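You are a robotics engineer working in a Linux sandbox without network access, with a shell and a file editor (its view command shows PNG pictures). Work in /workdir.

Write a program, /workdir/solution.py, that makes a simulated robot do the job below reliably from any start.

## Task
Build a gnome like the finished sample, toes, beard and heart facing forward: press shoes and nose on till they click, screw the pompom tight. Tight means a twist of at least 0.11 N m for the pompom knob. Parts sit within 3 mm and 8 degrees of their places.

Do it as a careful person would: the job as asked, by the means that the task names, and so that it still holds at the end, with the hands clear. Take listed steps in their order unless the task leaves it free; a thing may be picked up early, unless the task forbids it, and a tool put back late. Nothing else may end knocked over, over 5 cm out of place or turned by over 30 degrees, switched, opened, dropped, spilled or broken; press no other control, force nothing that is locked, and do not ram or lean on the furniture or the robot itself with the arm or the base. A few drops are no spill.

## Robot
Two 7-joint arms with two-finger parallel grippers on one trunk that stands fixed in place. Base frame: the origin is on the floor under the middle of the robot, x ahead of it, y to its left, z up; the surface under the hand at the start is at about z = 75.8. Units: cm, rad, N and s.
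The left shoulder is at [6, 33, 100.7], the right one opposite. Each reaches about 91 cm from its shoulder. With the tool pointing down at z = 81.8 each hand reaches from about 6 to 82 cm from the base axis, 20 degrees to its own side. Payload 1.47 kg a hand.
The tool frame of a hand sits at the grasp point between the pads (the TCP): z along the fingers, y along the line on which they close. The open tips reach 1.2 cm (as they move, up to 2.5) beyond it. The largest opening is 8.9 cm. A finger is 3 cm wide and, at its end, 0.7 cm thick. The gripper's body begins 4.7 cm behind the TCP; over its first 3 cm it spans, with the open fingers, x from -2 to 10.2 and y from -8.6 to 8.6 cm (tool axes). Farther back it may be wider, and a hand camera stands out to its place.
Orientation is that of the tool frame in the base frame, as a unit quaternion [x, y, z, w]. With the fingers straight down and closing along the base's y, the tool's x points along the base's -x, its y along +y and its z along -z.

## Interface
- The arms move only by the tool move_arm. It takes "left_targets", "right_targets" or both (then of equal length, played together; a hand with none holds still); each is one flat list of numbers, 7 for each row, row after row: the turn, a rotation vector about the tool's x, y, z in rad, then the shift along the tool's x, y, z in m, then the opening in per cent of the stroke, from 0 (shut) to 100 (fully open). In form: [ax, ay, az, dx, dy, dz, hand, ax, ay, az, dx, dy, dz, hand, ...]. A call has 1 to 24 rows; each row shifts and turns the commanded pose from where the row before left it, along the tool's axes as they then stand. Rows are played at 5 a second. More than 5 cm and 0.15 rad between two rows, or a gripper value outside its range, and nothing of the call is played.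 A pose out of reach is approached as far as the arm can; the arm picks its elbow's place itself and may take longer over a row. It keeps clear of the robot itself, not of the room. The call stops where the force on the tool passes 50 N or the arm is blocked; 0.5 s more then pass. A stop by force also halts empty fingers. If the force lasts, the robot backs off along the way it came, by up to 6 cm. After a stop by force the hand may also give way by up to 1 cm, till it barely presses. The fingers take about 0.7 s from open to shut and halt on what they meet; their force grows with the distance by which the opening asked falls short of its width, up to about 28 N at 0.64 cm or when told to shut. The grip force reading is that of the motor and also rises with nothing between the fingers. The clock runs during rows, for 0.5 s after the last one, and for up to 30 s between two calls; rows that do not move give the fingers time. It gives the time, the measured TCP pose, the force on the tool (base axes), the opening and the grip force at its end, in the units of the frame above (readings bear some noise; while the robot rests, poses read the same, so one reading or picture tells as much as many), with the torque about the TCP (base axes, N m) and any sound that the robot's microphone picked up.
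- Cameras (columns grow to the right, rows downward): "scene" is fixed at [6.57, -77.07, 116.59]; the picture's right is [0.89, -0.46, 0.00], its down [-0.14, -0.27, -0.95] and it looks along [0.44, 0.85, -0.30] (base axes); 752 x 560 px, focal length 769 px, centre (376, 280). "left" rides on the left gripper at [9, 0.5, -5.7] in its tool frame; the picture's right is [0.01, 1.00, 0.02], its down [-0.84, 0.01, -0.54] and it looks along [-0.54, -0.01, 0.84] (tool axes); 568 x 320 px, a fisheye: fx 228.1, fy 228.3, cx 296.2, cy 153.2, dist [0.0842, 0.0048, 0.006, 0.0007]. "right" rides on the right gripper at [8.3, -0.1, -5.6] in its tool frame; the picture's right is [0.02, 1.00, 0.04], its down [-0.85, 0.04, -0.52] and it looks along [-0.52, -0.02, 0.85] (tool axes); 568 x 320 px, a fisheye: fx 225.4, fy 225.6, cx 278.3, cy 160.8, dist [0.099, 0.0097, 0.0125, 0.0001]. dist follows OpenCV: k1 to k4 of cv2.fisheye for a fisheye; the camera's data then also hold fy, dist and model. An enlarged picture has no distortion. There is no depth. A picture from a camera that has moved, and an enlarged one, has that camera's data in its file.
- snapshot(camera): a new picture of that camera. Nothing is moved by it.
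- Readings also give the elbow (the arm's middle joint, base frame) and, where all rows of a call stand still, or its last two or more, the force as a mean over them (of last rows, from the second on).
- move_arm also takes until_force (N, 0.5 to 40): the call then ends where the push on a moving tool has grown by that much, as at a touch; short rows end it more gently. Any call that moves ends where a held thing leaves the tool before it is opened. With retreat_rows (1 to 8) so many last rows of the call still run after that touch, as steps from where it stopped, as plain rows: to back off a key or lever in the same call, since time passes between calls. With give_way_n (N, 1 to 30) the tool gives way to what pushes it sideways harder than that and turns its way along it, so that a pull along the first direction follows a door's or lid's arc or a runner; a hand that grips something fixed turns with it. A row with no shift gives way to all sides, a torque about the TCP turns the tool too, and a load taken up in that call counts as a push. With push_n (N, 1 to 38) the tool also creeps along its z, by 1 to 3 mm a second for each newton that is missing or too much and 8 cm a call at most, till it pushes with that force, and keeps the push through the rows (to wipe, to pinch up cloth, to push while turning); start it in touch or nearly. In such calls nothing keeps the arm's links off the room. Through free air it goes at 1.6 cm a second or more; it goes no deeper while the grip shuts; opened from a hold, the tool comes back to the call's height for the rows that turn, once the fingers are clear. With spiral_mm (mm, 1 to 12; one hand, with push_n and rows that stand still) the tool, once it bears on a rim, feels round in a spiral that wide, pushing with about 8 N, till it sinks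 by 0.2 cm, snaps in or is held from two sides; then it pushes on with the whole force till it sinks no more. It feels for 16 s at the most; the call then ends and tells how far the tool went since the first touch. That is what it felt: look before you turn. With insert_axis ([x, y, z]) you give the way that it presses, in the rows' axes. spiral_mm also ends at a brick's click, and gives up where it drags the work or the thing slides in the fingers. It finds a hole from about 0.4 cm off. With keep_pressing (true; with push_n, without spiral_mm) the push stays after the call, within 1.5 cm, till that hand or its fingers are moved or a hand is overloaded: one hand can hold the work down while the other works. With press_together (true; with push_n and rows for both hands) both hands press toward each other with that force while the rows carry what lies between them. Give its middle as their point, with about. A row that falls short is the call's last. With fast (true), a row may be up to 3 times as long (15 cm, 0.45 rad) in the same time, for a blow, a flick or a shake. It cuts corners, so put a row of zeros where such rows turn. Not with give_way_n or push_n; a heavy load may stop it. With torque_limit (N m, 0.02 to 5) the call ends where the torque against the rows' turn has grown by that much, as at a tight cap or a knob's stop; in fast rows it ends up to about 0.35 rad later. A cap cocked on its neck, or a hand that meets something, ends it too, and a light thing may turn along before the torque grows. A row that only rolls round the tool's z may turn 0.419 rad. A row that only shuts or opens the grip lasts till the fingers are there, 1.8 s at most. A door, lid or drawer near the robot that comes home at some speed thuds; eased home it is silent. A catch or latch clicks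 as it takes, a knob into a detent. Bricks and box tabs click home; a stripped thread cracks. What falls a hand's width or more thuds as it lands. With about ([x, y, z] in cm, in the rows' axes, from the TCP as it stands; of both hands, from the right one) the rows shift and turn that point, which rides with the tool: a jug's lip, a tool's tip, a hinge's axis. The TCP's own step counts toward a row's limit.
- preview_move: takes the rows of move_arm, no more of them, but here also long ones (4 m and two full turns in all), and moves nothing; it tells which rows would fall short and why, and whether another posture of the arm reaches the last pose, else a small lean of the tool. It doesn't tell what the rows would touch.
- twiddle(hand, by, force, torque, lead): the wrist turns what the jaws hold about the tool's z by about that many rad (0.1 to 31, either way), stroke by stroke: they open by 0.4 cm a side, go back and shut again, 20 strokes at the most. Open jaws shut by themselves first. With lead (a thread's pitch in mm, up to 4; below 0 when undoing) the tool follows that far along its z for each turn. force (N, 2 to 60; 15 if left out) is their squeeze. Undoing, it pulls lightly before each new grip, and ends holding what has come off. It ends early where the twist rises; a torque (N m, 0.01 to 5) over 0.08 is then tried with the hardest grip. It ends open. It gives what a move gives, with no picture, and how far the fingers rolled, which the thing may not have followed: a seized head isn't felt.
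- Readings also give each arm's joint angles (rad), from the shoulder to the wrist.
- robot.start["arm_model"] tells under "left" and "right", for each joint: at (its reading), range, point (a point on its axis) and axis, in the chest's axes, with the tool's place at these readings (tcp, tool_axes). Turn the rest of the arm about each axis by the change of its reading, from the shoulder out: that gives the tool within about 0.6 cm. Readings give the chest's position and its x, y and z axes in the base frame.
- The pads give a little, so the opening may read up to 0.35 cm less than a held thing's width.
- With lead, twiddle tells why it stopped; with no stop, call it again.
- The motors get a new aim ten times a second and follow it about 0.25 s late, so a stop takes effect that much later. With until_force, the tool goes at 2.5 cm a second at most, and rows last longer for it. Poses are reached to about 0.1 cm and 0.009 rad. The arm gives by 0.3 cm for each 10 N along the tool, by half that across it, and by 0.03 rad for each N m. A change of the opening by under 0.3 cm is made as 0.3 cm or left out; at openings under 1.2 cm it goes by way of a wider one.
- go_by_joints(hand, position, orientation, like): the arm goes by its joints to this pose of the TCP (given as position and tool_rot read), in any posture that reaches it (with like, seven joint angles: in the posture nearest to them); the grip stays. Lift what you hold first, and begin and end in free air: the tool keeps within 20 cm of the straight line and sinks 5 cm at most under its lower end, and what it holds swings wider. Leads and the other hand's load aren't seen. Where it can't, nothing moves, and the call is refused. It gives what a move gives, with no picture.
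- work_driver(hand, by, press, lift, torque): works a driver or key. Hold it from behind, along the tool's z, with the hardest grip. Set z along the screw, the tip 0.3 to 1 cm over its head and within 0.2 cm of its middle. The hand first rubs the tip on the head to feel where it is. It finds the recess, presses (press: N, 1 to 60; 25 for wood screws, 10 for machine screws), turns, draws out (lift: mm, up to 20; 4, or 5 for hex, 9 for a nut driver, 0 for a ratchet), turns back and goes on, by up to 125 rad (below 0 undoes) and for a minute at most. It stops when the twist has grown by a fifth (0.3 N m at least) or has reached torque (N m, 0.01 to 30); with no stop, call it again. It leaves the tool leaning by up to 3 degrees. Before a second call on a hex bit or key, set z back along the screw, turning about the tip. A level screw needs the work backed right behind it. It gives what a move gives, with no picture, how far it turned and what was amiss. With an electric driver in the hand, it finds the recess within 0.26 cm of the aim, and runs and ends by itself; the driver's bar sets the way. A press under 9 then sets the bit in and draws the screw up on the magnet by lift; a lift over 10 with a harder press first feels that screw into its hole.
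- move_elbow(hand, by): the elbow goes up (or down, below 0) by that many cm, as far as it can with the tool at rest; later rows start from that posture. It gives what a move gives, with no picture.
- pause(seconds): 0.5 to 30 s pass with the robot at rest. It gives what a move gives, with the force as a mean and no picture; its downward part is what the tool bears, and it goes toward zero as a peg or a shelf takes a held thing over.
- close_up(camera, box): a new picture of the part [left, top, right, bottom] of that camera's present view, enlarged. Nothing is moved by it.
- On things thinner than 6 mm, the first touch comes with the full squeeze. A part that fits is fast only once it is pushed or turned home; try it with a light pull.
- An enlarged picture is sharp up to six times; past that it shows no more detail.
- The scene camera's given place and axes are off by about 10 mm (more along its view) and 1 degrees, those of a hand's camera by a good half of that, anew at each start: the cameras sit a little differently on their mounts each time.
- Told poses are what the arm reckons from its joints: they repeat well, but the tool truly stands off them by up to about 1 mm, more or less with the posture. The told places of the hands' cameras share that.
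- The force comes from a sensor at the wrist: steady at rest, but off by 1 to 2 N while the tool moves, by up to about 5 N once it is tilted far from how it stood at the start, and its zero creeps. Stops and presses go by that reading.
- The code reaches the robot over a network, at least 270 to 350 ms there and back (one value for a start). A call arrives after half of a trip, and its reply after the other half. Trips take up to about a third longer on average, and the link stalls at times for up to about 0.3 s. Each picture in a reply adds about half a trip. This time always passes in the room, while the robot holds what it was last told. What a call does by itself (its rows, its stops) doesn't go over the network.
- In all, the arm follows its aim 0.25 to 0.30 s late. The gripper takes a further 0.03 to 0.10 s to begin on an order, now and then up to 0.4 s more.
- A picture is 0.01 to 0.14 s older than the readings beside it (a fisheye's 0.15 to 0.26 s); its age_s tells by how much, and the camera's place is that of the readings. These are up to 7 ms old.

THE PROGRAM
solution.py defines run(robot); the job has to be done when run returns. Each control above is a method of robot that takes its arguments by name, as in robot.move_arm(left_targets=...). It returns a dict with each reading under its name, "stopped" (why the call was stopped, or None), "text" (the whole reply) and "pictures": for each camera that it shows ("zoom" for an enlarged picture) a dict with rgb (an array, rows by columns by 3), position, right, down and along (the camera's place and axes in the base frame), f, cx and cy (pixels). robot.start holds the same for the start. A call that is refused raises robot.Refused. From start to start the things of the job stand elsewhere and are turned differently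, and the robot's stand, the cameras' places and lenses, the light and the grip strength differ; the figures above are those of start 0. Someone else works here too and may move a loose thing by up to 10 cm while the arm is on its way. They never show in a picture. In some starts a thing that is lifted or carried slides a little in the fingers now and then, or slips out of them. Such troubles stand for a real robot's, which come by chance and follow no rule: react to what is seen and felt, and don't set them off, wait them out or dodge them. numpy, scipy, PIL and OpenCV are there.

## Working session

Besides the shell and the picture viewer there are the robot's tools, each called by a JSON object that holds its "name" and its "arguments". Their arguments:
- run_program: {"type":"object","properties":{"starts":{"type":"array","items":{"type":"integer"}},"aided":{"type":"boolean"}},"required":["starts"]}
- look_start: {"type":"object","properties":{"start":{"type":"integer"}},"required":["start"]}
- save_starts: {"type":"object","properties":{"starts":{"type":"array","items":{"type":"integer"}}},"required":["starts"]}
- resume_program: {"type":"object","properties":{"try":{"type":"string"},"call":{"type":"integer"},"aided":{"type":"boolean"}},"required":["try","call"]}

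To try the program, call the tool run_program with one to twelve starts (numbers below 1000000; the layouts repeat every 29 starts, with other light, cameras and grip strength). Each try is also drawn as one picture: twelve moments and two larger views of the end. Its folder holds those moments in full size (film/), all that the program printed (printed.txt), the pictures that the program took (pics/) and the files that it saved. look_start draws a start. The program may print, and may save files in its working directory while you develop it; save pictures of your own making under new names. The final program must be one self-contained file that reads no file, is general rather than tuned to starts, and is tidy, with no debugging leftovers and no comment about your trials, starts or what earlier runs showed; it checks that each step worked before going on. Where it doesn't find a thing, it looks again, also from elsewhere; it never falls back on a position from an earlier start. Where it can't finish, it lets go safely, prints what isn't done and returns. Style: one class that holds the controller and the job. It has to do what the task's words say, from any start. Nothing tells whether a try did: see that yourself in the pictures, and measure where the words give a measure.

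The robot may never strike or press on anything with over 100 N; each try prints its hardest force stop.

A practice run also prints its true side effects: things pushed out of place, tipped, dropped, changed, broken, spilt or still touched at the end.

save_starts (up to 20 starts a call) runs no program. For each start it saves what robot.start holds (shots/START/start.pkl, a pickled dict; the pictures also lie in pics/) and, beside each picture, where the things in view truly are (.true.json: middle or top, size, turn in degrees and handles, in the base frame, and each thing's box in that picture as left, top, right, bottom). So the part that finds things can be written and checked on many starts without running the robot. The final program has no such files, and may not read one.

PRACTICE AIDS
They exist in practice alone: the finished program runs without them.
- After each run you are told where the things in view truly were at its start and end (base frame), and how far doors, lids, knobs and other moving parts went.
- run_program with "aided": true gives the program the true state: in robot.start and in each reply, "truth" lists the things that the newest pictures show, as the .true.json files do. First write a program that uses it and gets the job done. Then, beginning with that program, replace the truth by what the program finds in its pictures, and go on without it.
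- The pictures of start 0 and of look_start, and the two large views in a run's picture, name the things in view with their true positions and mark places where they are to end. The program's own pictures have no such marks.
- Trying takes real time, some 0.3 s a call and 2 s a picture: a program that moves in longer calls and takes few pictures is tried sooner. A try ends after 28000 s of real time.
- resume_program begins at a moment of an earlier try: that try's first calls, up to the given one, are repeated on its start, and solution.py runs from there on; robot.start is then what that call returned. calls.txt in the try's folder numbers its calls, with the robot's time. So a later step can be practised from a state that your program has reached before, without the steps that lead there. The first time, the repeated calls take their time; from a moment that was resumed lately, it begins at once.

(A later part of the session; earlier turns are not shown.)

```bash
cd /workdir/dev; sed -n 421,800p job.py
```

```text
            slide = pads[:3, [0, 2]] @ ((self.watcher - offset) @ pads[:3, [0, 2]])
            self.attach(name, holder, shifted(self.pose(name), slide))

    def covered(self, views, *names):
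        """The views with all else as what may hide these things."""
        others = self.solids(self.others(*names, *self.missing()))
        others += [moved(piece, self.pose("heart")) for piece in BULK["heart"]]
        return [view._replace(covers=view.covers + others) for view in views]

    def refine(self, name, views, spread, about, swell=0.0, guesses=()):
        """Fits the thing to the views where it is thought to be; failing that, farther off and at the guesses."""
        shape, views = self.pieces(self.family(name), name), self.covered(views, name)
        best, guesses = fit_pose(shape, self.pose(name), views, spread, about, swell), chain([self.pose(name)], guesses)
        while best.support < 0.78 and (guess := next(guesses, None)) is not None:
            fit = fit_pose(shape, guess, views, np.r_[2.5 * np.array(spread[:6]), spread[6]], about, swell)
            best = fit if fit.support > best.support + 0.07 else best
        return best

    def turned_round(self, name, views):
        """Yields the likeliest pose of the base, or of a part on it, that may have turned where it is."""
        if "base" in (name, self.parent[name]) and SYMMETRY[kind(name)] < 3:
            poses = [self.pose("base") @ SEATS.get(name, np.eye(4)) @ frame(rotation=yawed(yaw)) for yaw in range(0, 360, 6)]
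            yield likeliest(self.covered(views, name), self.pieces(self.family(name), name), poses)[0]

    def measure(self, name, views):
        """Places the thing anew by the views, unless it is hidden, and tells how well they show it."""
        turning = 0.001 if SYMMETRY[kind(name)] > 2 and not self.fallen(name) else 0.03 if name == "base" else 0.08
        leaning = 0.02 if self.parent[name] in HANDS or name == "heart" else 0.003
        if name == "base":
            self.attach(name, None, frame(self.pose(name)[:3, 3], yawed(yaw_of(self.pose(name)))))
        about = self.pose(name) if self.parent[name] else frame(self.surface([name]).mean(0))
        fit = self.refine(name, views, [leaning, leaning, turning, 0.3, 0.3, 0.15, 0.01], about, guesses=self.turned_round(name, views))
        if fit.length < 3:
            return 0.0
        x, y, height = (inverse(self.seat(name)) @ fit.pose)[:3, 3] if self.parent[name] in THINGS else np.zeros(3)
        if fit.support < 0.5 or np.hypot(x, y) > 0.7 or height < -0.7:
            raise Moved("the %s is not where it was" % kind(name))
        self.attach(name, self.parent[name], fit.pose)
        return fit.support

    def glance(self, hand):
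        """Makes sure, from where the hand is, that nobody has moved one of the tall things since the last survey."""
        for name in () if self.surveyed else ("base", "body", "hat"):
            if self.parent[name] is None:
                view = self.look(hand, self.surface(self.family(name)), 1.5)
                fit = self.refine(name, [view], [0.002] * 3 + [0.2] * 3 + [0.01], self.pose(name))
                if fit.length > 12 and fit.support < 0.3:
                    raise Moved("the %s is not where it was" % name)

    def check_hold(self, name, fresh=False, views=()):
        """Finds how the part sits in the fingers: a fresh grip centres and turns it, later it may slide."""
        hand, points = self.parent[name], self.surface(self.family(name))
        about, spread = self.pads(hand), [0.015, 0.04, 0.04, 0.12, 0.02, 0.12, 0.002]
        slides = [about[:3, [0, 2]] @ (4.5 * step[:2]) for step in FEELING[2:]]
        slides += [-drop * UP for drop in np.arange(2, 0.6 * (points[:, 2].max() - about[2, 3]) + 1.2, 0.7)]
        if fresh:
            about[:3, :3] = yawed(yaw_of(about @ frame(rotation=yawed(90))) - 90)
            spread, slides, self.swell[name] = [0.01, 0.01, 0.1, 0.03, 0.1, 0.03, 0.03], [], 0.0
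        fit = self.refine(name, [*self.look_together(hand, points, 1.2), *views], spread, about, self.swell[name],
                          [shifted(self.pose(name), slide) for slide in slides])
        if fit.support < 0.45:
            raise Trouble("the %s is not in the hand as it should be" % kind(name))
        self.attach(name, hand, fit.pose)
        self.swell[name] = fit.swell

    def sight(self, name):
        """Places the held part and the mouth of its seat against each other by close pictures of both."""
        mouth = self.seat(name) @ frame((0, 0, ENTRIES[kind(name)]))
        views = self.look_together(self.parent[name], mouth[None, :3, 3], 2.2)
        self.check_hold(name, views=views)
        if name == "heart":
            views = [view._replace(covers=view.covers + self.pieces(THINGS[1:])) for view in views]
            fit = max((fit_pose([HOLE], shifted(self.pose("base"), 2 * aside), views, [0.001] * 3 + [0.3, 0.3, 0.15, 0.01], mouth)
                       for aside in FEELING), key=lambda fit: fit.support)
        else:
            fit = self.refine(host(name), views, [0.001] * 3 + [0.08, 0.08, 0.03, 0.01], mouth)
        if fit.support > 0.55:
            self.attach(host(name), self.parent[host(name)], fit.pose)

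    def overlook(self, hand, x, y, heading, slant, roll):
        """A wide picture from high up, `slant` degrees from straight down, as near to that place as is easy."""
        arm, lens = self.arm[hand], self.lens[hand]
        rotation = pointing(arm.side * heading, slant - 32, arm.side * roll)
        tool = frame([x, arm.side * y, self.table + 40] - rotation @ self.mount[hand][:3, 3], rotation)
        tools = np.array([shifted(tool, (-back, 0, 0)) for back in (0, 4, -4, 8, -8, 12, 16, 20)])
        joints, reached = posture_for(arm, tools)
        easy = reached & (comfort(arm, joints) > 0.1) & (self.body_gap(hand, self.posed(hand, joints)[1]) > 3)
        self.travel(hand, tools[easy.argmax()])
        self.move(hand, self.aim[hand], rest=0)
        return self.picture(hand, np.array([lens["cx"], lens["cy"]]), 140)

    def tour(self, hand, ahead):
        """Pictures of the hand's half of the table; its first tour also calibrates its camera."""
        self.grip(hand, FULL)
        if hand not in self.edge:
            self.edge[hand] = np.clip(mat_edge(self.overlook(hand, 40, 15, 20, 40, 0), self.table), 52, 80)
        views = [self.overlook(hand, self.edge[hand] + ahead + x, *rest) for x, *rest in TOUR]
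        self.park(hand)
        if hand not in self.fix:
            self.fix[hand], mat = calibrate(views, self.table)
            self.table = np.median(mat[:, 2]) - MAT
            views = [view._replace(pose=view.pose @ self.fix[hand]) for view in views]
        return views

    def identify(self, name, views):
        """Seeks a missing thing in the views."""
        look, shape = LOOKS[kind(name)], self.pieces(self.family(name), name)
        views, rest, found = self.covered(views, name), RESTS.get(name, np.eye(4)), []
        for score, point in blobs(views, look.patches, self.table + carry(rest, look.mark)[2])[:3]:
            if score > max([look.merit] + [merit for merit, _ in found]):
                fit = recognise(views, name, shape, rest, point)
                found.append((score * fit.support ** 2, fit.pose))
        merit, pose = max(found, key=lambda entry: entry[0], default=(0, None))
        if merit > look.merit:
            self.attach(name, None, pose)

    def examine(self, name, point):
        """Looks from all round for the part, lying on any side near that point; tells whether it is there."""
        hand, point, views = "left" if point[1] > 0 else "right", np.r_[point[:2], self.table], []
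        size = np.ptp(SKINS[kind(name)], axis=0).max()
        self.attach(name, None, NOWHERE)
        for heading in (-45, -135, 135, 45):
            self.watch(hand, [name], carry(frame(point), lathe((1, 1.2), sides=4)), [self.arm[hand].side * heading], 35)
            views.append(self.look(hand, [point + min(0.4 * size, 3) * UP], 1.8 + 0.6 * size))
        self.park(hand)
        fit = recognise_lying(self.covered(views, name), kind(name), self.pieces(self.family(name), name), point)
        if fit.length * (fit.support - 0.52) > 3:
            self.attach(name, None, fit.pose)
        return name not in self.missing()

    def search(self, name, views, tried):
        """Seeks a part that was moved or has fallen: looks closely at the untried spots of its colour."""
        height = 3 if name in ("body", "hat", "beard") else 1.2
        points = [point for _, point in blobs(self.covered(views, name), LOOKS[kind(name)].patches[-1:], self.table + height)]
        for point in [point for point in points if all(np.linalg.norm(point - old) > 2 for old in tried)][:3]:
            tried.append(point)
            try:
                if self.examine(name, point):
                    return
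            except Trouble as trouble:
                print(trouble)

    def confirm(self, name, views, enough=0.0):
        """Counts the thing as missing unless the views show it where it is thought to be."""
        with suppress(Moved):
            if self.measure(name, facing(views, self.pose(name)[:3, 3])[:5]) >= enough:
                return
        self.attach(name, None, NOWHERE)

    def recover(self, name, views, tried):
        """Seeks a thing that has gone: a part may also have dropped onto its own seat."""
        if name in SEATS and host(name) not in self.missing():
            self.attach(name, host(name), self.seat(name))
            self.confirm(name, views, 0.62)
        if name in self.missing() and name in ("base", "sample", "beard", "heart"):
            self.identify(name, views)
        if name in self.missing() and kind(name) in LYING and not {"base", "sample"} & set(self.missing()):
            self.search(name, views, tried)

    def survey(self):
        """Looks the table over, again and again from elsewhere till every thing is found."""
        views, first, tried = [], self.bench is None, {name: [] for name in THINGS}
        for ahead in (0, 6, -8):
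            for hand in HANDS:
                self.park(hand)
            self.floor = self.table + 25
            views += [view for hand in HANDS for view in self.tour(hand, ahead)]
            for name in self.others("stand", *self.missing(), *self.done):
                self.confirm(name, views)
            for name in self.missing() if first else ():
                self.identify(name, views)
            self.floor = self.table + (TALL if first else 9)
            for name in self.missing() if ahead or not first else ():
                self.recover(name, views, tried[name])
            if not self.missing():
                break
        self.floor = self.table
        if set(self.missing()) - {"sample"}:
            raise Lost("cannot find: " + ", ".join(self.missing()))
        if self.on_stand("beard"):
            self.attach("stand", None, self.pose("beard"))
        places = [self.pose(name)[:2, 3] for name in self.others("sample")]
        if first:
            self.bench = ConvexHull(places).equations
        bench, self.surveyed = self.spots(2)[:, :2], True
        self.clutter = np.vstack([carve(views, self.solids(THINGS), self.table, bench), outskirts(np.vstack([bench, places]), self.table)])

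    # ---- planning

    def run_cost(self, hand, lows, highs, opening, tree):
        """How awkward the straight run between each pair of tool poses is, and the posture to begin it in."""
        arm, cost = self.arm[hand], np.full(len(lows), np.inf)
        upper, reached = posture_for(arm, highs)
        lower, also = solve_joints(arm, lows, upper, 12)
        easy = np.minimum(comfort(arm, upper), comfort(arm, lower))
        keep = np.flatnonzero(reached & also & (easy > 0.05) & (np.abs(upper - lower).max(1) < 1.0))
        if len(keep):
            body, fingers = hand_balls(round(opening, 1))
            gaps = []
            for share in (0, 0.2, 0.6, 1):
                tools, balls = self.posed(hand, lower[keep] + share * (upper - lower)[keep])
                tools[:, :3] = (lows + share * (highs - lows))[keep, :3]
                gaps.append([room(place_balls(tools, fingers), tree, self.table - 0.8), room(place_balls(tools, body), tree, self.table),
                             room(balls[:, 7:19], tree, self.table), self.body_gap(hand, balls)])
            finger, body, link, own = np.min(gaps, 0)
            passing = np.min([self.body_gap(hand, self.posed(hand, joints)[1]) for joints in np.linspace(self.joints(hand), upper[keep], 7)[3:]], 0)
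            cost[keep] = (penalty(finger - 0.1, 1.0) + 3 * penalty(body - 0.3, 2.5) + 2 * penalty(link + 0.3, 3)
                          + penalty(own, 4) + 2 * penalty(easy[keep] - 0.05, 0.4)
                          + 0.02 * np.abs(upper[keep, 6]) + 0.15 * np.maximum(10 - passing, 0))
        for snag in self.snags[hand]:
            cost += 3 * np.exp(-8 * np.minimum(*(((joints - snag) ** 2).sum(1) for joints in (lower, upper))))
        return cost, upper

    def extend(self, reaches, poses, way, tree, spare=FULL):
        """Goes on from each reach, in its grasp, to the best of the part's poses; `way` leads on to free air."""
        found, groups = [], {}
        for reach in reaches:
            groups.setdefault((reach.hand, reach.grasp.width + min(spare, reach.grasp.spare)), []).append(reach)
        for (hand, opening), group in groups.items():
            lows = np.concatenate([poses @ reach.grasp.tool for reach in group])
            costs, postures = self.run_cost(hand, lows, way(lows), opening, tree)
            for reach, cost, joints in zip(group, costs.reshape(len(group), -1), postures.reshape(len(group), -1, 7)):
                k = cost.argmin()
                if cost[k] < np.inf:
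                    found.append(Reach(reach.cost + cost[k], hand, reach.grasp, poses[k], way, joints[k], reach))
        return found

    def to_rest(self, name, reaches, pose):
        """Extends the reaches to the part lying in that pose."""
        rise = {"body": 6.5, "hat": 7.5, "beard": 7.0}.get(name, 5.5)
        return self.extend(reaches, alike(name, pose), backed(2, rise), self.obstacles(name))

    def to_seat(self, name, reaches):
        """Extends the reaches to the part's seat on the base."""
        way, tree = raised(max(ENTRIES[kind(name)] + 2.2, 3.4 if name == "pompom" else 6.0)), self.obstacles(name)
        if self.parent[name] == "base" and name in ("body", "beard", "heart"):
            way = self.leaving(name, OFF_SEAT)
        gives = self.extend(reaches, alike(name, self.seat(name)), way, tree, 0.2)
        return [give for give in gives if name != "heart" or self.extend([give], give.pose[None], OFF_HEART, tree, 0.8)]

    def takes(self, name, grasps, hands=HANDS):
        """The ways to take up the part; the fingers hardly open on its seat and where there is no room."""
        wide, narrow = holds(grasps, hands), holds([grasp._replace(spare=0.8) for grasp in grasps], hands)
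        if self.parent[name]:
            return narrow
        return self.to_rest(name, wide, self.pose(name)) or self.to_rest(name, narrow, self.pose(name))

    def level_takes(self, name):
        """Further ways to take up a part that lies awkwardly."""
        grasps = level_grasps(kind(name), self.pose(name))
        return self.extend(holds(grasps), self.pose(name)[None], OFF_TABLE, self.obstacles(name))

    def spots(self, spacing):
        """Places on the table among those where the parts lay."""
        grid = GRID[::round(spacing / CELL), ::round(spacing / CELL)].reshape(-1, 2)
        grid = grid[(grid @ self.bench[:, :2].T + self.bench[:, 2]).max(1) < 0]
        return np.c_[grid, np.full(len(grid), self.table)]

    def open_spots(self, name):
        """Yields a few spots with the most room round them."""
        spots = self.spots(2)
        space = np.minimum(self.obstacles(name).query(spots + UP)[0], 9)
        space -= 0.01 * np.linalg.norm(spots - self.pose(name)[:3, 3], axis=1)
        for _ in range(6):
            spot = spots[space.argmax()]
            space[np.linalg.norm(spots - spot, axis=1) < 9] = -9
            yield spot

    def rests(self, name):
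        """Poses in which the part can be set down, each with a cost."""
        if name == "beard":
            return [(abs(yaw) / 60, self.pose("stand") @ frame(rotation=yawed(yaw))) for yaw in range(-90, 91, 15)]
        if name == "base":
            return [(0, frame((*self.pose(name)[:2, 3], self.table), yawed(yaw_of(self.pose(name)))))]
        tree, rest, rests = self.obstacles(name), RESTS.get(name, np.eye(4)), []
        rest = shifted(rest, -carry(rest, MIDDLES[kind(name)]) * [1, 1, 0])
        for spot in self.open_spots(name):
            for yaw in range(0, 360, 360 if SYMMETRY[kind(name)] > 2 else 45):
                pose = frame(spot, yawed(yaw)) @ rest
                rests.append((3 * penalty(tree.query(carry(pose, SKINS[kind(name)]))[0].min() - 1, 3), pose))
        return [(cost, pose) for cost, pose in rests if cost < np.inf]

    def plan_rest(self, name, takes):
        """Where to set the part down, if possible so that it can go to its seat from there."""
        if name == "nose":
            holder = cheapest(self.takes("beard", LAYING_GRASPS))
            gives = holds(GRASPS[name], [OTHER[holder.hand]] if holder else HANDS)
        else:
            gives = self.to_seat(name, holds(GRASPS[kind(name)])) if name in SEATS else []
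        plans = []
        for cost, pose in self.rests(name):
            put = cheapest(self.to_rest(name, takes, pose))
            if put:
                onward = cheapest(self.to_rest(name, gives, pose))
                cost += onward.cost - 0.02 * self.arm[onward.hand].side * pose[1, 3] if onward else 20
                plans.append(put._replace(cost=cost + put.cost))
        return cheapest(plans) or self.plan_righting(name, takes)

    def plan_righting(self, name, takes):
        """How to set the part down as upright as a grasp allows, if need be from just above the table."""
        tree, plans = self.obstacles(name), []
        places = np.array([frame(spot, yawed(yaw)) for spot in self.open_spots(name) for yaw in range(0, 360, 45)])
        places = places[tree.query(places[:, :3, 3] + UP)[0] > np.ptp(SKINS[kind(name)], axis=0).max() / 2 + 1.2]
        leans = product(range(-72, 50, 4), (0, 35, -35) if name == "heart" else [0])
        tools = np.array([frame(rotation=pointing(0, tilt, roll)) for tilt, roll in leans])
        for take in takes if len(places) else ():
            poses = tools @ inverse(take.grasp.tool)
            body, fingers = ((place_balls(tools, balls) @ [0, 0, 1, -1]).min(1) for balls in hand_balls(take.grasp.width))
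            bottom = (poses[:, 2, :3] @ SKINS[kind(name)].T).min(1) + poses[:, 2, 3]
            drop = np.maximum(bottom - np.minimum(fingers - 0.1, body - 1.2), 0)
            lean = np.arccos(np.clip(poses[:, 2, :3] @ UPRIGHT.get(name, UP), -1, 1))
            costs = 3 * lean + 4 * (lean > (0.8 if kind(name) == "shoe" else 0.4)) + drop ** 2
            k = costs.argmin()
            pose = shifted(poses[k], (drop[k] - bottom[k]) * UP - carry(poses[k], MIDDLES[kind(name)]) * [1, 1, 0])
            plans += self.extend([take._replace(cost=take.cost + costs[k])], places @ pose, OFF_TABLE, tree)
        if not plans:
            raise Trouble("no hand can move the %s" % kind(name))
        return cheapest(plans)

    def seat_cost(self, name):
        """How awkward the part's seat is to get at; the hat covers the rod, so the pompom's seat counts with it."""
        give = cheapest(self.to_seat(name, holds(GRASPS[kind(name)])))
        return (give.cost if give else np.inf) + (self.seat_cost("pompom") if name == "hat" else 0)

    def plan_base(self, name):
        """A place close by for the base from which the part's seat is within reach."""
        home, tree, places = self.pose("base"), self.obstacles("base"), []
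        yaws = (0,) if SYMMETRY[kind(name)] > 2 else (0, 20, -20)
        for distance, heading, yaw in product((2.5, 4.2, 7), range(90, 271, 45), yaws):
            pose = shifted(home, yawed(heading) @ (distance, 0, 0)) @ frame(rotation=yawed(yaw))
            self.attach("base", None, pose)
            gap = tree.query(self.surface(["base"]))[0].min()
            cost = penalty(gap - 0.5, 2) + (distance / 4) ** 3 / 2 + abs(yaw) / 40
            places.append((cost + self.seat_cost(name) if cost < np.inf else cost, pose))
        self.attach("base", None, home)
        cost, pose = min(places, key=lambda place: place[0])
        put = cheapest(self.to_rest("base", self.takes("base", ROD_GRASPS), pose))
        if cost == np.inf or not put:
            raise Trouble("no hand reaches the seat of the %s" % kind(name))
        return put

    def meeting(self, take, fetches, spots, lying):
        """The best place for the beard, taken that way and lying that way, and the other hand's reach to its peg."""
        holder, presser, tree, pairs = take.hand, OTHER[take.hand], self.obstacles("beard", "nose"), []
        first = place_balls(take.grasp.tool[None], np.vstack(hand_balls(take.grasp.width)))
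        for fetch, spin in product(fetches, (0, 180)):
            nose = SEATS["nose"] @ frame(rotation=yawed(spin))
            second = place_balls((nose @ fetch.grasp.tool)[None], np.vstack(hand_balls(fetch.grasp.width)))
            crowding = 2 * penalty(ball_gap(first, second)[0] - 0.4, 2)
            pairs.append((take.cost + fetch.cost + crowding + spin / 900, fetch, nose))
        cost, fetch, nose = min(pairs, key=lambda pair: pair[0], default=(np.inf, None, None))
        if cost == np.inf or (place_balls(lying[None], first[0]) @ [0, 0, 1, -1]).min() < 0.3:
            return Reach(np.inf, holder, take.grasp), None
        places = np.array([frame(spot, yawed(yaw)) @ lying for spot, yaw in product(spots, range(0, 360, 30))])
        held, pressed = places @ take.grasp.tool, nose @ fetch.grasp.tool
        holding, first = self.run_cost(holder, held, raised(5)(held), take.grasp.width, self.obstacles("beard"))
        above = places @ frame((6, 0, 0))
        pressing, second = self.run_cost(presser, places @ pressed, above @ pressed, fetch.grasp.width, tree)
        balls = self.posed(holder, solve_joints(self.arm[holder], held, first, 8)[0])[1]
        gaps = ball_gap(balls[:, 7:], self.posed(presser, second)[1][:, 7:])
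        costs = cost + holding + pressing + penalty(gaps - 3, 6)
        costs += penalty(tree.query(places[:, :3, 3])[0] - 4, 4)
        if fetch.joints is not None:
            swept = np.vstack(self.posed(presser, np.linspace(self.joints(presser), fetch.joints, 7)[3:])[1])
            costs += 2 * penalty(ball_gap(balls, swept) - 5, 6)
        k = costs.argmin()
        return (Reach(costs[k], holder, take.grasp, places[k], raised(5), first[k], take),
                Reach(0, presser, fetch.grasp, places[k] @ nose, raised(6, places[k, :3, 0]), second[k], fetch))

    def plan_meeting(self):
        """How one hand holds the beard on its back and the other brings the nose; None for both if they cannot."""
        spots, plans = self.spots(1), []
        space = self.obstacles("beard").query(spots + 2 * UP)[0]
        spots = thinned(spots[np.argsort(-space)[:1 + (space > 4.2).sum()]], 5)
        for holder, presser in OTHER.items():
            fetches = self.takes("nose", GRASPS["nose"], [presser])
            plans += [self.meeting(take, fetches, spots, lying) for take in self.takes("beard", LAYING_GRASPS, [holder]) for lying in ON_BACK]
        return min([plan for plan in plans if plan[0].cost < np.inf], key=lambda plan: plan[0].cost, default=(None, None))

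    def plan_push(self, name, hand):
```

```bash
cd /workdir/dev; sed -n 801,1175p job.py; cat t_lean.py; cat geo.py | head -80
```

```text
        """The shut hand's pose just over the part: flat on the nose, with a corner on a shoe so as not to turn it."""
        (front, _, axis), tool, other = self.pose(name)[:3, :3].T, self.aim[hand][:3, :3], OTHER[hand]
        neighbour = place_balls(self.tool(other)[None], np.vstack(hand_balls(round(self.width(other), 1))))[0]
        present, side = np.arcsin(-axis @ tool[:, 0]), np.sign(front @ tool[:, 0])
        for lean in (0 if name == "nose" else side * max(side * present, rad(14)), present):
            corner = 1.4 * np.sign(lean) * (name != "nose" or abs(lean) > 0.08)
            top = frame(carry(self.pose(name), 2.45 * UP), tool @ turn([0, present - lean, 0]))
            goal = top @ frame((-corner, 0, -fingertip(0)))
            body = place_balls(goal[None], hand_balls(0)[0])
            if min(room(body, self.obstacles()), ball_gap(body, neighbour)) > 0.5 and self.clear_to(hand, shifted(goal, 4 * axis)):
                break
        return goal

    # ---- handling

    def grasp(self, name, take):
        """Looks at the part from close by and takes hold of it."""
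        hand, grasp, parent = take.hand, take.grasp, self.parent[name]
        self.attach(name, parent, min(alike(name, self.pose(name)), key=lambda pose: np.abs(pose - take.pose).sum()))
        self.grip(hand, grasp.width + grasp.spare)
        self.travel(hand, self.leaving(name, take.way)(take.pose @ grasp.tool), take.joints)
        self.measure(name, self.look_twice(hand, name))
        goal = self.pose(name) @ grasp.tool
        self.exit[hand] = self.leaving(name, take.way)(goal)
        self.withdraw(hand)
        self.glide(hand, shifted(goal, 0.6 * unit((self.aim[hand] - goal)[:3, 3])))
        if room(place_balls(goal[None], hand_balls(grasp.width)[1]), cKDTree(np.zeros((1, 3))), self.table)[0] < 0.1:
            self.settle(hand, shifted(goal, 0.25 * UP))
            self.feed(hand, shifted(goal, -0.15 * UP), 1.2, 0.1)
        else:
            self.settle(hand, goal)
        if abs(self.grip(hand, 0) - grasp.width) > min(0.5, grasp.width / 2):
            self.grip(hand, grasp.width + grasp.spare)
            raise Trouble("missed the %s" % kind(name))
        self.taken[name] = self.pose(name)
        self.attach(name, hand)
        self.exit[hand] = take.way(self.aim[hand]) if parent else shifted(self.aim[hand], 7 * UP)
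        self.check_hold(name, fresh=True)

    def leaving(self, name, way):
        """The empty hand's way from the part to free air: the upright heart is in the way of fingers that rise."""
        return OFF_HEART if name == "heart" and self.parent[name] == "base" else way

    def release(self, name, parent, way):
        """Leaves the held part where it is."""
        hand = self.parent[name]
        self.ease(hand)
        self.attach(name, parent)
        self.let_go(hand, self.leaving(name, way))

    def let_go(self, hand, way):
        """Opens the hand a little and takes it that way to free air."""
        self.grip(hand, self.width(hand) + 0.8)
        self.exit[hand] = way(self.aim[hand])
        self.withdraw(hand)

    def bring(self, name, give):
        """Takes up the part, unless it is held, and carries it to where it is lowered from."""
        if self.parent[name] != give.hand:
            self.grasp(name, give.before)
            self.glide(give.hand, self.exit[give.hand])
            self.glance(OTHER[give.hand])
        self.travel(give.hand, give.way(self.holding(name, give.pose)), give.joints)

    def set_down(self, name, put):
        """Brings the part to a resting place, by feel from higher up if it is unclear how it is held."""
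        self.bring(name, put)
        hand, above = put.hand, 1.8
        try:
            self.check_hold(name)
        except Trouble:
            above = 5.0
        goal = self.holding(name, put.pose)
        self.exit[hand] = shifted(goal, 5.5 * UP)
        self.withdraw(hand)
        for aside in FEELING if put.pose[2, 3] > self.table + 6 and name == "beard" else FEELING[:1]:
            self.settle(hand, shifted(goal, 2 * aside + above * UP))
            self.feed(hand, shifted(goal, 2 * aside - 0.6 * UP), 2.5, 0.25)
            if self.tool(hand)[2, 3] < goal[2, 3] + 0.7:
                return self.release(name, None, put.way)
        self.release(name, None, put.way)
        raise Trouble("the %s does not lie as it should" % kind(name))

    def insert(self, name, give):
        """Starts the held part on its peg or rod, or in its hole, feeling round if it does not go."""
        hand, entry = give.hand, ENTRIES[kind(name)]
        self.check_hold(name)
        self.measure(host(name), self.look_twice(hand, host(name)))
        self.exit[hand] = give.way(self.holding(name, self.seated(name)))
        self.withdraw(hand)
        self.glide(hand, self.holding(name, self.seated(name) @ frame((entry + 0.8) * UP)))
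        for attempt, aside in enumerate(FEELING[:1] + FEELING):
            if attempt == (name != "heart") and name not in ("nose", "pompom"):
                self.post_watcher(name)
            self.sight(name)
            if np.linalg.norm(turn_of((self.local[name] @ give.grasp.tool)[:3, :3])[:2]) > 0.25:
                raise Trouble("the %s has tipped in the fingers" % kind(name))
            seat = self.seated(name)
            self.settle(hand, self.holding(name, seat @ frame(aside + (entry + 0.3) * UP)))
            self.feed(hand, shifted(self.aim[hand], -0.95 * seat[:3, 2]), 2.5)
            if self.height(name) < entry - 0.3:
                return
            self.move(hand, shifted(self.aim[hand], 0.8 * seat[:3, 2]))
        raise Trouble("the %s does not go on" % kind(name))

    def lower(self, name, give):
        """Slides the part down to its seat and lets it go; the hat just above it, so as not to turn the beard."""
        hand = give.hand
        if self.height(name) > 2:
            self.glide(hand, shifted(self.aim[hand], (0.7 - self.height(name)) * UP))
        self.square(name)
        self.feed(hand, shifted(self.aim[hand], ((0.25 if name == "hat" else -0.8) - self.height(name)) * UP), 8 if name == "heart" else 2)
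        if self.height(name) > 0.7:
            raise Trouble("the %s does not go down" % kind(name))
        self.release(name, "base", give.way)

    def square(self, name):
        """Turns the held part about its seat's axis till it faces forward."""
        if SYMMETRY[kind(name)] < 3:
            self.check_hold(name)
            if self.height(name) > ENTRIES[kind(name)]:
                raise Trouble("the %s has slid in the fingers" % kind(name))
            pose, hand = self.pose(name), self.parent[name]
            squared = pose @ frame(rotation=yawed(yaw_of(inverse(pose) @ self.seated(name))))
            self.move(hand, squared @ inverse(pose) @ self.aim[hand])

    def lay_back(self, hold):
        """Holds the beard with its back on the table, which bears the push on the nose."""
        self.bring("beard", hold)
        self.check_hold("beard")
        goal = self.holding("beard", hold.pose)
        self.glide(hold.hand, shifted(goal, 0.7 * UP))
        self.feed(hold.hand, shifted(goal, -0.9 * UP), 2.5)

    def push_home(self, name, hand):
        """Presses on the very top of the part with the shut fingertips."""
        self.attach(name, host(name), self.seated(name))
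        if name == "nose":
            self.check_hold("beard")
        self.measure(name, self.look_twice(hand, name))
        if abs(yaw_of(inverse(self.seated(name)) @ self.pose(name))) > 3:
            raise Trouble("the %s has turned on its peg" % kind(name))
        self.grip(hand, 0)
        axis, goal = self.pose(name)[:3, 2], self.plan_push(name, hand)
        self.exit[hand] = shifted(goal, 4 * axis)
        self.withdraw(hand)
        self.settle(hand, goal)
        self.feed(hand, shifted(self.aim[hand], -5.2 * axis), 36, 0.3, 1.1)
        self.ease(hand)
        self.withdraw(hand)

    def press(self, name, give):
        """Presses the part onto its peg till it clicks: in the grip, and then harder than the grip can."""
        hand, clicks = give.hand, self.clicks
        self.square(name)
        try:
            self.feed(hand, shifted(self.aim[hand], -(self.height(name) + 1.1) * self.seat(name)[:3, 2]), 14)
            self.release(name, host(name), give.way)
            for _ in range(3):
                if self.clicks == clicks:
                    self.push_home(name, hand)
        finally:
            if self.clicks > clicks:
                self.clicked.add(name)
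                self.done.add(name)

    def steady(self, hand):
        """Brings the shut fingers over a spot where they can hold the base down; gives that hold, or None."""
        sweep = carry(self.tool(OTHER[hand]), lathe((12, -11), (12, -2)))
        tree = cKDTree(np.vstack([self.obstacles().data, sweep]))
        sides = alike("body", self.pose("base"))
        hold = cheapest(self.extend(holds(STEADYING_GRASPS, [hand]), sides, backed(6), tree, 0))
        if hold:
            self.grip(hand, 0)
            self.travel(hand, hold.way(hold.pose @ hold.grasp.tool), hold.joints)
        return hold

    def bear_down(self, hold, push):
        """Sets the steadying fingers down, slowly, as a side force makes them judder; tells whether they press."""
        if not hold:
            return False
        hand, spot = hold.hand, hold.pose @ hold.grasp.tool
        self.move(hand, shifted(self.aim[hand], 0.3 * UP), rest=0)
        self.glide(hand, spot)
        return self.feed(hand, shifted(spot, -2.6 * UP), push, 0.11) > 7

    def turn_left(self, hand):
        """How far the wrist can still turn clockwise."""
        return 2.8 + self.arm[hand].side * self.joints(hand)[6]

    def spin(self, hand, angle, **options):
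        """Turns the tool about its own axis."""
        count = 1 + int(abs(angle) / 0.4)
        goal = self.aim[hand] @ frame(rotation=turn([0, 0, angle]))
        return self.play(hand, [[0, 0, angle / count, 0, 0, 0]] * count, goal, **options)

    def wind_back(self, hand):
        """Lets go of the base and the pompom, turns the wrist back and centres it on the rod, clear of the hat."""
        self.ease(OTHER[hand])
        self.grip(hand, 4.3)
        self.spin(hand, self.turn_left(hand) - 5.5)
        self.settle(hand, frame((self.seat("pompom") @ GRASPS["pompom"][0].tool)[:3, 3], self.aim[hand][:3, :3]))

    def screw(self, give):
        """Screws the pompom down stroke by stroke, and tightens it till the wrist feels enough twist at rest."""
        hand, firm = give.hand, 0
        self.attach("pompom", "base")
        try:
            self.grip(hand, 4.3)
            zero, hold = self.twist(hand), self.steady(OTHER[hand])
            for _ in range(14):
                self.wind_back(hand)
                push = 3 if self.bear_down(hold, 10) else 8
                if self.grip(hand, 0) < 2.5:
                    raise Trouble("the pompom is not on the rod")
                if self.spin(hand, self.turn_left(hand) - 0.9, rest=0, push_n=push, torque_limit=0.08):
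                    options = {} if self.bear_down(hold, 17) else {"push_n": 8}
                    for _ in range(10):
                        self.spin(hand, 0.07, rest=0, **options)
                        firm += self.twist(hand) - zero >= TIGHT
                        if firm == 2:
                            return
            raise Trouble("the pompom does not get tight")
        finally:
            self.ease(OTHER[hand])
            self.grip(hand, 4.3)
            self.exit[hand] = give.way(self.aim[hand])
            self.withdraw(hand)

    # ---- checking and recovering

    def inspect(self, name):
        """Checks by pictures from two sides that the part sits right, and that those before it still do."""
        holder, views = host(name), []
        self.attach(name, holder, self.seated(name))
        parts = [part for part in self.family(holder)[1:] if self.faults[part] < REFITS]
        telling = [part for part in parts if part not in ("body", "beard", "hat")] or [name]
        points = np.array([self.surface([part]).mean(0) for part in telling])
        hand = "left" if points[:, 1].mean() > 0 else "right"
        for aside in (-40, 40):
            self.watch(hand, telling, points, [yaw_of(self.pose(holder)) + 180 + aside], 50)
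            views.append(self.look(hand, self.surface(self.family(holder)), 1.0))
        self.park(hand)
        self.measure(holder, views)
        self.done.add(name)
        for part in parts:
            self.judge(part, views)

    def judge(self, name, views):
        """Has a part that does not sit right fitted again, unless it is clicked on or clamped for good."""
        finished = "pompom" in self.done
        firm = name in self.clicked or name == "beard" and finished
        self.faults[name] += 1
        if not firm:
            self.done.discard(name)
        self.measure(name, views)
        off = inverse(self.seated(name)) @ self.pose(name)
        if firm or name not in CLICKING and np.linalg.norm(off[:3, 3]) < 0.3:
            self.attach(name, host(name), self.seated(name) @ frame(rotation=off[:3, :3]))
            if abs(yaw_of(off)) < (8 if firm else 4 + self.faults[name] / 2):
                self.done.add(name)
                self.faults[name] -= 1
            elif firm and finished:
                self.faults[name] = REFITS

    def make_way(self, name):
        """Moves the base or the part to where a hand can bring them together."""
        if name != "nose" and self.seat_cost(name) == np.inf:
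            self.set_down("base", self.plan_base(name))
        else:
            takes = self.takes(name, GRASPS[kind(name)] + SHIFTING_GRASPS.get(kind(name), []))
            takes = takes or sorted(self.level_takes(name), key=lambda take: take.cost)[:30]
            self.set_down(name, self.plan_rest(name, takes))
        self.clear_hands()

    def stand_up(self, name):
        """Turns a fallen part toward its feet, or takes the beard to its stand, and looks how it has come to lie."""
        tree, grasps = cKDTree(self.surface(self.family(name), name)), ROLLING_GRASPS[kind(name)]
        tools = np.array([grasp.tool for grasp in grasps])
        gaps = room(place_balls(tools, np.vstack(hand_balls(grasps[0].width))), tree)
        takes = self.takes(name, [grasp for grasp, gap in zip(grasps, gaps) if gap > -0.12])
        if name == "beard":
            self.set_down(name, self.plan_rest(name, takes))
        else:
            self.set_down(name, self.plan_righting(name, takes + self.level_takes(name)))
        self.clear_hands()
        if not self.on_stand(name) and not self.examine(name, carry(self.pose(name), SPOTTED[kind(name)])):
            raise Trouble("the %s has rolled off" % kind(name))

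    def install(self, name):
        """Fits one part, or makes way for it if no hand can bring it to its seat."""
        for part in (host(name), name):
            if self.fallen(part):
                return self.stand_up(part)
        grasps = GRASPS[kind(name)]
        if name == "beard" and self.parent[name]:
            grasps = TURNING_GRASPS + ([] if self.parent["hat"] else grasps)
        if name == "nose":
            hold, give = self.plan_meeting()
        else:
            hold, give = None, cheapest(self.to_seat(name, self.takes(name, grasps)))
        if not give and self.parent[name]:
            self.faults[name] = REFITS
            return self.done.add(name)
        if not give or name == "hat" and self.seat_cost(name) == np.inf:
            return self.make_way(name)
        if hold:
            self.lay_back(hold)
        if self.parent[name]:
            self.grasp(name, give)
        else:
            self.bring(name, give)
            self.insert(name, give)
        if name == "pompom":
            self.screw(give)
        else:
            (self.press if name in CLICKING else self.lower)(name, give)
        self.clear_hands()
        self.inspect(name)

    def put_away(self, name, wary):
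        """Sets the held part down; when wary of things that were moved, by a high way and where it lay before."""
        hand = self.parent[name]
        held = holds([Grasp(inverse(self.local[name]), round(self.width(hand), 1), 0)], [hand])
        back = wary and cheapest(self.extend(held, alike(name, self.taken[name]), raised(19), self.obstacles(name)))
        high = shifted(self.aim[hand], max(self.table + 22 - self.pose(name)[2, 3], 0) * UP)
        if wary and self.clear_to(hand, high):
            self.exit[hand] = high
            self.withdraw(hand)
        self.set_down(name, back or self.plan_rest(name, held))

    def clear_hands(self, wary=False):
        """Parks the hands after leaving what they hold on its seat or, like a loose nose, at a resting place."""
        for hand in sorted(HANDS, key=lambda hand: ("beard" in self.load(hand), bool(self.load(hand)))):
            for name in filter(self.engaged, self.load(hand)[:1]):
                if name != "nose" or name in self.clicked:
                    self.release(name, host(name), OFF_SEAT)
            self.withdraw(hand)
            for name in self.load(hand)[:1]:
                self.put_away(name, wary)
            self.park(hand)

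    def give_up(self):
        """Clears the hands; what cannot be taken to a resting place is lowered till it touches."""
        with suppress(Trouble):
            self.clear_hands()
        for hand in HANDS:
            for name in self.load(hand)[:1]:
                with suppress(Trouble):
                    height = self.surface([name])[:, 2].min() - self.table
                    self.move(hand, shifted(self.aim[hand], -height * UP), step=1, until_force=5)
                    self.release(name, None, OFF_SEAT)

    def build(self):
        """Fits the parts in turn; after any trouble it clears the hands and looks the table over anew."""
        tries, unsure, wary = Counter(), True, False
        while (name := next((name for name in SEATS if name not in self.done), None)) and tries[name] < 14:
            tries[name] += 1
            try:
                self.surveyed = False
                if unsure:
                    self.clear_hands(wary)
                    if self.parent[name] is None and name in ("nose", "pompom"):
                        self.attach(name, None, NOWHERE)
                    self.survey()
                unsure = True
                self.install(name)
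                unsure = False
            except (Trouble, ValueError, self.robot.Refused) as trouble:
                tries[name] += 6 * isinstance(trouble, Lost)
                wary = isinstance(trouble, Moved)
                print("%s: %s" % (name, trouble))
        self.give_up()
        left = [name for name in SEATS if name not in self.done or self.faults[name] >= REFITS]
        print("not done: " + ", ".join(left) if left else "the gnome is built")
exec(open('ld.py').read())
d=load(53,507); k=[i for i,m in enumerate(d['marks']) if m[0]==838][0]
c,d=revive(53,507,k)
r=[r for n,_,_,r in d['log'] if n==853][0]; c.state=r; print(c.joints('right'),r['right_elbow'])
B=c.posed('right',c.joints('right'))[1][0]; print(c.table, c.pose('base')[:3,3]); tree=c.obstacles(); dist,idx=tree.query(B[:,:3])
print(np.c_[B,B[:,2]-B[:,3]-c.table,dist-B[:,3],tree.data[idx]][7:22])
story(d,['base'],0.3,2)
# ---- room and grasps

FULL = 8.88  # the widest opening
TABLE = 75.8  # a first guess, till the cameras have measured it
MAT = 0.3  # the cutting mat's thickness
NOWHERE = np.eye(4)
ROUGH_HAND = np.array([(0, 0, -1, 3.5), (0, 4, -6, 4.5), (0, -4, -6, 4.5), (0, 0, -12, 6), (9, 0, -8, 2.5), (0, 3.5, -1, 3), (0, -3.5, -1, 3)])

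def box_balls(box):
    """Balls (x, y, z, radius) that fill a rounded box."""
    radius = box[6] + min(box[3:6].min(), 0.5)
    spans = [np.linspace(-half, half, 1 + int(np.ceil(2 * half / max(1.2 * radius, 0.6) - 1e-6))) for half in box[3:6] + box[6] - radius]
    centres = np.stack(np.meshgrid(*spans), -1).reshape(-1, 3) + box[:3]
    return np.c_[centres, np.full(len(centres), radius)]

@lru_cache
def hand_balls(opening):
    """The hand as balls in the tool frame: its body, and its fingers."""
    filled = [box_balls(box) for box in hand_boxes(opening)]
    return [np.vstack([filled[k] for k in boxes]) for boxes in ((0, 1, 2, 3, 4, 5, 9, 13), (6, 7, 8, 10, 11, 12))]

def place_balls(tools, balls):
    """The balls, given in the tool frame, at each tool pose."""
    centres = balls[:, :3] @ tools[:, :3, :3].transpose(0, 2, 1) + tools[:, None, :3, 3]
    return np.concatenate([centres, np.broadcast_to(balls[:, 3:], centres.shape[:2] + (1,))], 2)

def room(balls, tree, floor=-np.inf):
    """The least gap from each set of balls to the tree's points and to the floor."""
    gap = np.minimum(tree.query(balls[..., :3], distance_upper_bound=11)[0], balls[..., 2] - floor)
    return (gap - balls[..., 3]).min(-1, initial=9)

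def thinned(points, spacing):
    """One of the points from each cell of that size."""
    return points[np.unique(np.floor(points / spacing), axis=0, return_index=True)[1]]

def skin(pieces):
    """Points all over the surface of the pieces."""
    triangles = np.vstack([piece.points[ConvexHull(piece.points).simplices] for piece in pieces])
    shares = np.array([(a, b, 8 - a - b) for a in range(9) for b in range(9 - a)]) / 8
    return thinned((shares @ triangles).reshape(-1, 3), 0.4)

SLICE = turned((7.2, 0), (7.2, 2.15))
BULK = {"heart": [block((0, 0, 9.9), np.array((0.7, 0.25, 1.3)))], "base": [SLICE], "sample": [SLICE, turned((6.5, 2.2), (4, 11.5))]}
SKINS = {name: skin(shape + BULK.get(name, [])) for name, shape in SHAPES.items()}
MIDDLES = {name: (points.min(0) + points.max(0)) / 2 for name, points in SKINS.items()}

def lying_poses(name, balance, headings):
    """The poses in which the part, balanced at that point, can come to rest after tipping toward these headings."""
    planes = ConvexHull(np.vstack([piece.points for piece in SHAPES[name]]) - balance).equations
    downs = np.array([pointing(heading, tilt)[:, 2] for tilt in (0, 180, *range(45, 180, 15)) for heading in headings])
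    for _ in range(3):
        faces = planes[(downs @ (planes[:, :3] / -planes[:, 3:]).T).argmax(1)]
        downs = faces[:, :3]
    poses = []
    for *down, depth in faces:
        if all(pose[2, :3] @ down > -0.98 for pose in poses):
            rotation = turn([0, np.arccos(np.clip(-down[2], -1, 1)), 0]) @ turn([0, 0, -np.arctan2(down[1], down[0])])
            poses.append(frame(-depth * UP - rotation @ balance, rotation))
    return poses

LYING = {"shoe": lying_poses("shoe", (0.5, 0, 0.85), (90, 270)), "beard": lying_poses("beard", (0.6, 0, 0.8), range(0, 360, 30)),
         "nose": lying_poses("nose", (0, 0, 0.9), [0]), "pompom": lying_poses("pompom", (0, 0, 1.3), [0]),
         "body": lying_poses("body", (0, 0, 3.3), [0]), "hat": lying_poses("hat", (0, 0, 3.1), [0]),
         "heart": [frame((0, 0, 0.6), ALONG_X), frame((0, 0, 0.3), turn([0, rad(81), 0]) @ yawed(90))]}

Grasp = namedtuple("Grasp", "tool width cost spare", defaults=[1.8])

def pinch(width, height, lowest, heading, tilt, cost=0.0, ahead=0.0, at=np.eye(4)):
    """A grasp across a part's z axis at that height, with the fingertips no lower than `lowest`."""
    sin, cos = abs(np.sin(rad(tilt))), np.cos(rad(tilt))
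    depth = (height - lowest - (1.5 - ahead * np.sign(tilt)) * sin + 0.45 * (sin + cos - 1)) / cos
    rotation = pointing(heading, tilt)
    return Grasp(at @ frame(height * UP - rotation @ [ahead, 0, fingertip(width) - depth], rotation), width, cost)

def stick_grasp(tilt):
    """The corners of the fingers on the heart's stick, so that it can be stood up."""
    rotation = pointing(180, tilt)
    corner = rotation @ [-1.05, 0, fingertip(0.6) - 0.45]
    return Grasp(frame([0, 0, 6.6] - corner, rotation), 0.6, abs(tilt - 45) / 60)
```

```bash
cd /workdir/dev; cat ld.py; cat mini.py; cat mk.sh; cat mkres.py; ls /workdir; ls /workdir/*/053_start507 /workdir/*/053_start507/film 2>/dev/null | head -40
```

```text
import sys,pickle,glob; sys.path.insert(0,'/workdir')
exec(compile(''.join(open(f'/workdir/dev/{f}.py').read() for f in 'core vis geo det job aid'.split()),'/workdir/solution.py','exec'))
from mont import mont
def load(run,start='*'):
    d=pickle.load(open(glob.glob(f'/workdir/runs/{int(run):03d}_start{start}/data.pkl')[0],'rb'))
    for p in d['pics']:
        pose=p['pose'] if p['fixed'] or p['hand'] not in d['fix'] else p['pose']@d['fix'][p['hand']]
        p['view']=View(cv2.imdecode(p['jpg'],1)[...,::-1].copy(),pose,p['f'],p['centre'],[b for h in HANDS for b in hand_blockers(p['tool'][h],p['width'][h])[6*(h==p['hand']):]]+[ball_blocker(b) for b in p.get('balls',[])])
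    return d
def show(ims,out='a',cols=4,h=None,labels=None):
    o=[]
    for k,im in enumerate(ims):
        im=np.ascontiguousarray(im[...,::-1]).copy()
        if labels is not None: cv2.putText(im,str(labels[k]),(4,22),0,0.7,(0,255,0),2)
        o.append(im)
    mont(o,f'/workdir/pics/{out}.png',cols,h)
def bright(im,gain): return (255*(im/255.)**(1/gain)).astype(np.uint8)
def showp(P,idx,out='a',cols=4,h=None,gain=1):
    show([bright(P[i]['view'].rgb,gain) for i in idx],out,cols,h,[f"{i} {P[i]['tag']}" for i in idx])
def rect(view,o,a,b,ra,rb,ppc=30,grid=1.0,gain=1.0):
    u=np.arange(ra[0],ra[1],1/ppc); v=np.arange(rb[1],rb[0],-1/ppc)
    X=np.array(o)+u[None,:,None]*np.array(a)+v[:,None,None]*np.array(b)
    uv=project(view,X).astype(np.float32)
    im=bright(cv2.remap(view.rgb,uv[...,0],uv[...,1],cv2.INTER_CUBIC),gain)
    if grid:
        ov=im.copy()
        for k in np.arange(np.ceil(ra[0]/grid),ra[1]/grid):
            x=int(round((k*grid-ra[0])*ppc)); cv2.line(ov,(x,0),(x,len(v)),(0,255,255) if k else (255,0,0),1)
        for k in np.arange(np.ceil(rb[0]/grid),rb[1]/grid):
            y=int(round((rb[1]-k*grid)*ppc)); cv2.line(ov,(0,y),(len(u),y),(0,255,255) if k else (255,0,0),1)
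        im=cv2.addWeighted(im,0.75,ov,0.25,0)
        st=max(1,int(np.ceil(34/(ppc*grid))))
        for k in np.arange(np.ceil(ra[0]/grid),ra[1]/grid):
            if k%st==0: cv2.putText(im,'%g'%round(k*grid,2),(int((k*grid-ra[0])*ppc)-6,len(v)-4),0,0.4,(255,255,0),1)
        for k in np.arange(np.ceil(rb[0]/grid),rb[1]/grid):
            if k%st==0: cv2.putText(im,'%g'%round(k*grid,2),(0,int((rb[1]-k*grid)*ppc)+4),0,0.4,(255,255,0),1)
    return im
def fit_case(d,k):
    """shape and covered views of logged fit k"""
    f=d['fits'][k]; P=f['poses']; back=inverse(P[f['name']])
    shape=[moved(p,back@P[n]) for n in f['family'] for p in SHAPES[kind(n)]]
    oth=[moved(p,P[n]) for n in P if n not in f['family'] and not np.allclose(P[n],NOWHERE) for p in SHAPES[kind(n)]+BULK.get(n,[])]
    oth+=[moved(p,P['heart']) for p in BULK['heart']]
    V=[d['pics'][i]['view'] for i in f['idx']]
    return f,shape,[v._replace(covers=v.covers+oth,pose=e) for v,e in zip(V,f.get('eyes',[v.pose for v in V]))]
def drawn(view,shape,poses,gain=1.5):
    im=bright(view.rgb,gain).copy()
    for pose,col in zip(poses,[(0,255,0),(255,0,255),(0,255,255)]):
        for p in project(view,seen_outline(view,[moved(q,pose) for q in shape],0.12)[0]):
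            cv2.circle(im,tuple(np.rint(p*16).astype(int).tolist()),16,col,-1,cv2.LINE_AA,4)
    return im
def showf(d,ks,out='a',cols=4,h=None,gain=1.5):
    ims,lab=[],[]
    for k in ks:
        f,shape,views=fit_case(d,k)
        for v,i in zip(views,f['idx']): ims.append(drawn(v,shape,[f['fit'][0]],gain)); lab.append(f"f{k} {d['pics'][i]['tag']}")
    show(ims,out,cols,h,lab)
def calls(d,a,b):
    for n,c,arg,r in d['log']:
        if a<=n<=b:
            h=arg.get('hand') or ('left' if 'left_targets' in arg else 'right'); R=Rotation.from_quat(r[h+'_tool_rot']).as_matrix()
            print(n,'t%.0f'%r['t'],c[:4],h[0],np.array(r[h+'_position']),'z',R[:,2].round(2),'F',r[h+'_contact_force'],'w',r[h+'_grip_width'],r[h+'_grasp_force'],r.get('heard') or '',(r['stopped'] or '')[:50])
def story(d,names,tol=0.25,ytol=2.5):
    """changes of the true places over the pictures"""
    last={}
    for p in d['pics']:
        o=''
        for t in p['truth'] or []:
            k=KEYS.get(t['name'])
            if k in names and 'size' in t:
                if k not in last or np.linalg.norm(np.subtract(t['centre'],last[k]['centre']))>tol or abs((t['yaw']-last[k]['yaw']+180)%360-180)>ytol:
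                    last[k]=t; o+=' %s%s %.0f'%(k,t['centre'],t['yaw'])
        if o: print(p['tag'],o)
def revive(run,s,k):
    """a builder in the state of mark k"""
    import os; d=load(run,s); n,blob=d['marks'][k]; st=pickle.load(open(f'/workdir/shots/{s%29}/start.pkl','rb'))
    r=[r for m,c,a,r in d['log'] if m<=n][-1]; st['chest position']=r['chest position']
    class R: start=st
    c=GnomeBuilder(R); c.state=r; c.__dict__.update(pickle.loads(blob)); return c,d
def misses(d,k,gain=1.2,size=800):
    f,shape,views=fit_case(d,k); dbg={}; fit=fit_pose(shape,f['fit'][0],views,[.002]*3+[.02]*3+[.01],None,f['fit'][1],dbg); i=0; ims=[]
    for v,(P,N) in zip(views,dbg['keep']):
        z=size/568; im=cv2.resize(bright(v.rgb,gain),None,fx=z,fy=z)
        for p,g,t in zip(project(v,P),dbg['good'][i:],dbg['top'][i:]):
            cv2.circle(im,tuple(np.rint(((p+.5)*z-.5)*16).astype(int).tolist()),14,(0,255,0) if g else (255,0,0) if t>4 else (0,80,255),-1,cv2.LINE_AA,4)
        i+=len(P); ims.append(im)
    return ims
import numpy as np
from scipy.spatial.transform import Rotation
np.set_printoptions(suppress=True,linewidth=200,precision=2)
class M:
    def __init__(s,robot,h): s.r=robot; s.h=h; s.st=robot.start
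    def go(s,rows,tag='',quiet=False,**o):
        s.st=r=s.r.move_arm(**{s.h+'_targets':[float(v) for row in rows for v in row]},**o)
        if not quiet: s.show(tag)
        return r
    def show(s,tag):
        r,h=s.st,s.h
        extra=[l[:150] for l in r['text'].split('\n') if l.strip() and not l.startswith(('t:','left_','right_','chest','left joints','right joints'))]
        print(tag,'t%.0f'%r['t'],r[h+'_position'],'q7 %.2f'%r[h+'_joint angles'][6],'F',r[h+'_contact_force'],'T',r[h+'_ft_torque'],'w',r[h+'_grip_width'],*extra)
    def truth(s,*names):
        T=s.r.snapshot(camera='scene').get('truth') or []
        print('   ',[(t['name'][-6:],t['centre'],t['yaw']) for t in T if any(n in t['name'] for n in names)])
#!/bin/sh
cd /workdir/dev; cat core.py vis.py geo.py det.py job.py "$@" > ../solution.py
# mkres.py RUN START MARK script.py : solution.py that revives the builder at that mark (resume at the printed call); script defines go(c)
import sys,pickle,glob,base64,numpy as np
run,s,k=map(int,sys.argv[1:4]); d=pickle.load(open(f'/workdir/runs/{run:03d}_start{s}/data.pkl','rb')); n,blob=d['marks'][k]
st=pickle.load(open(f'/workdir/shots/{s%29}/start.pkl','rb'))
lens=d.get('lens') or {h:{k:v for k,v in st['pictures'][h].items() if k!='rgb'} for h in ('left','right')}
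src=''.join(open(f'/workdir/dev/{f}.py').read() for f in 'core vis geo det job aid drops drop'.split())
src+='\nimport base64\nSAVED=pickle.loads(base64.b64decode(%r))\n'%base64.b64encode(pickle.dumps((pickle.loads(blob),lens,d['truth'])))+open(sys.argv[4]).read()+'''
def run(robot):
    state,lens,truth=SAVED
    robot.start['pictures']={h:dict(l,rgb=np.zeros((320,568,3),np.uint8)) for h,l in lens.items()}; robot.start['truth']=truth
    c=Drop(robot); c.__dict__.update(state); c.n=%d; c.drops={}
    try: go(c)
    except SystemError as e: print(e)
    finally: c.say('end'); c.save()
'''%n
open('/workdir/solution.py','w').write(src); print('resume at',n,[m[0] for m in d['marks']])
all.txt
dev
lib_truth.py
mont.py
pics
runs
shots
solution.py
start0
/workdir/runs/053_start507:
calls.txt
data.pkl
film
film.png
log.txt
pics
printed.txt
solution.py

/workdir/runs/053_start507/film:
00_0s.png
01_48s.png
02_122s.png
03_212s.png
04_328s.png
05_502s.png
06_764s.png
07_940s.png
08_1163s.png
09_1430s.png
10_1954s.png
11_2203s.png
```

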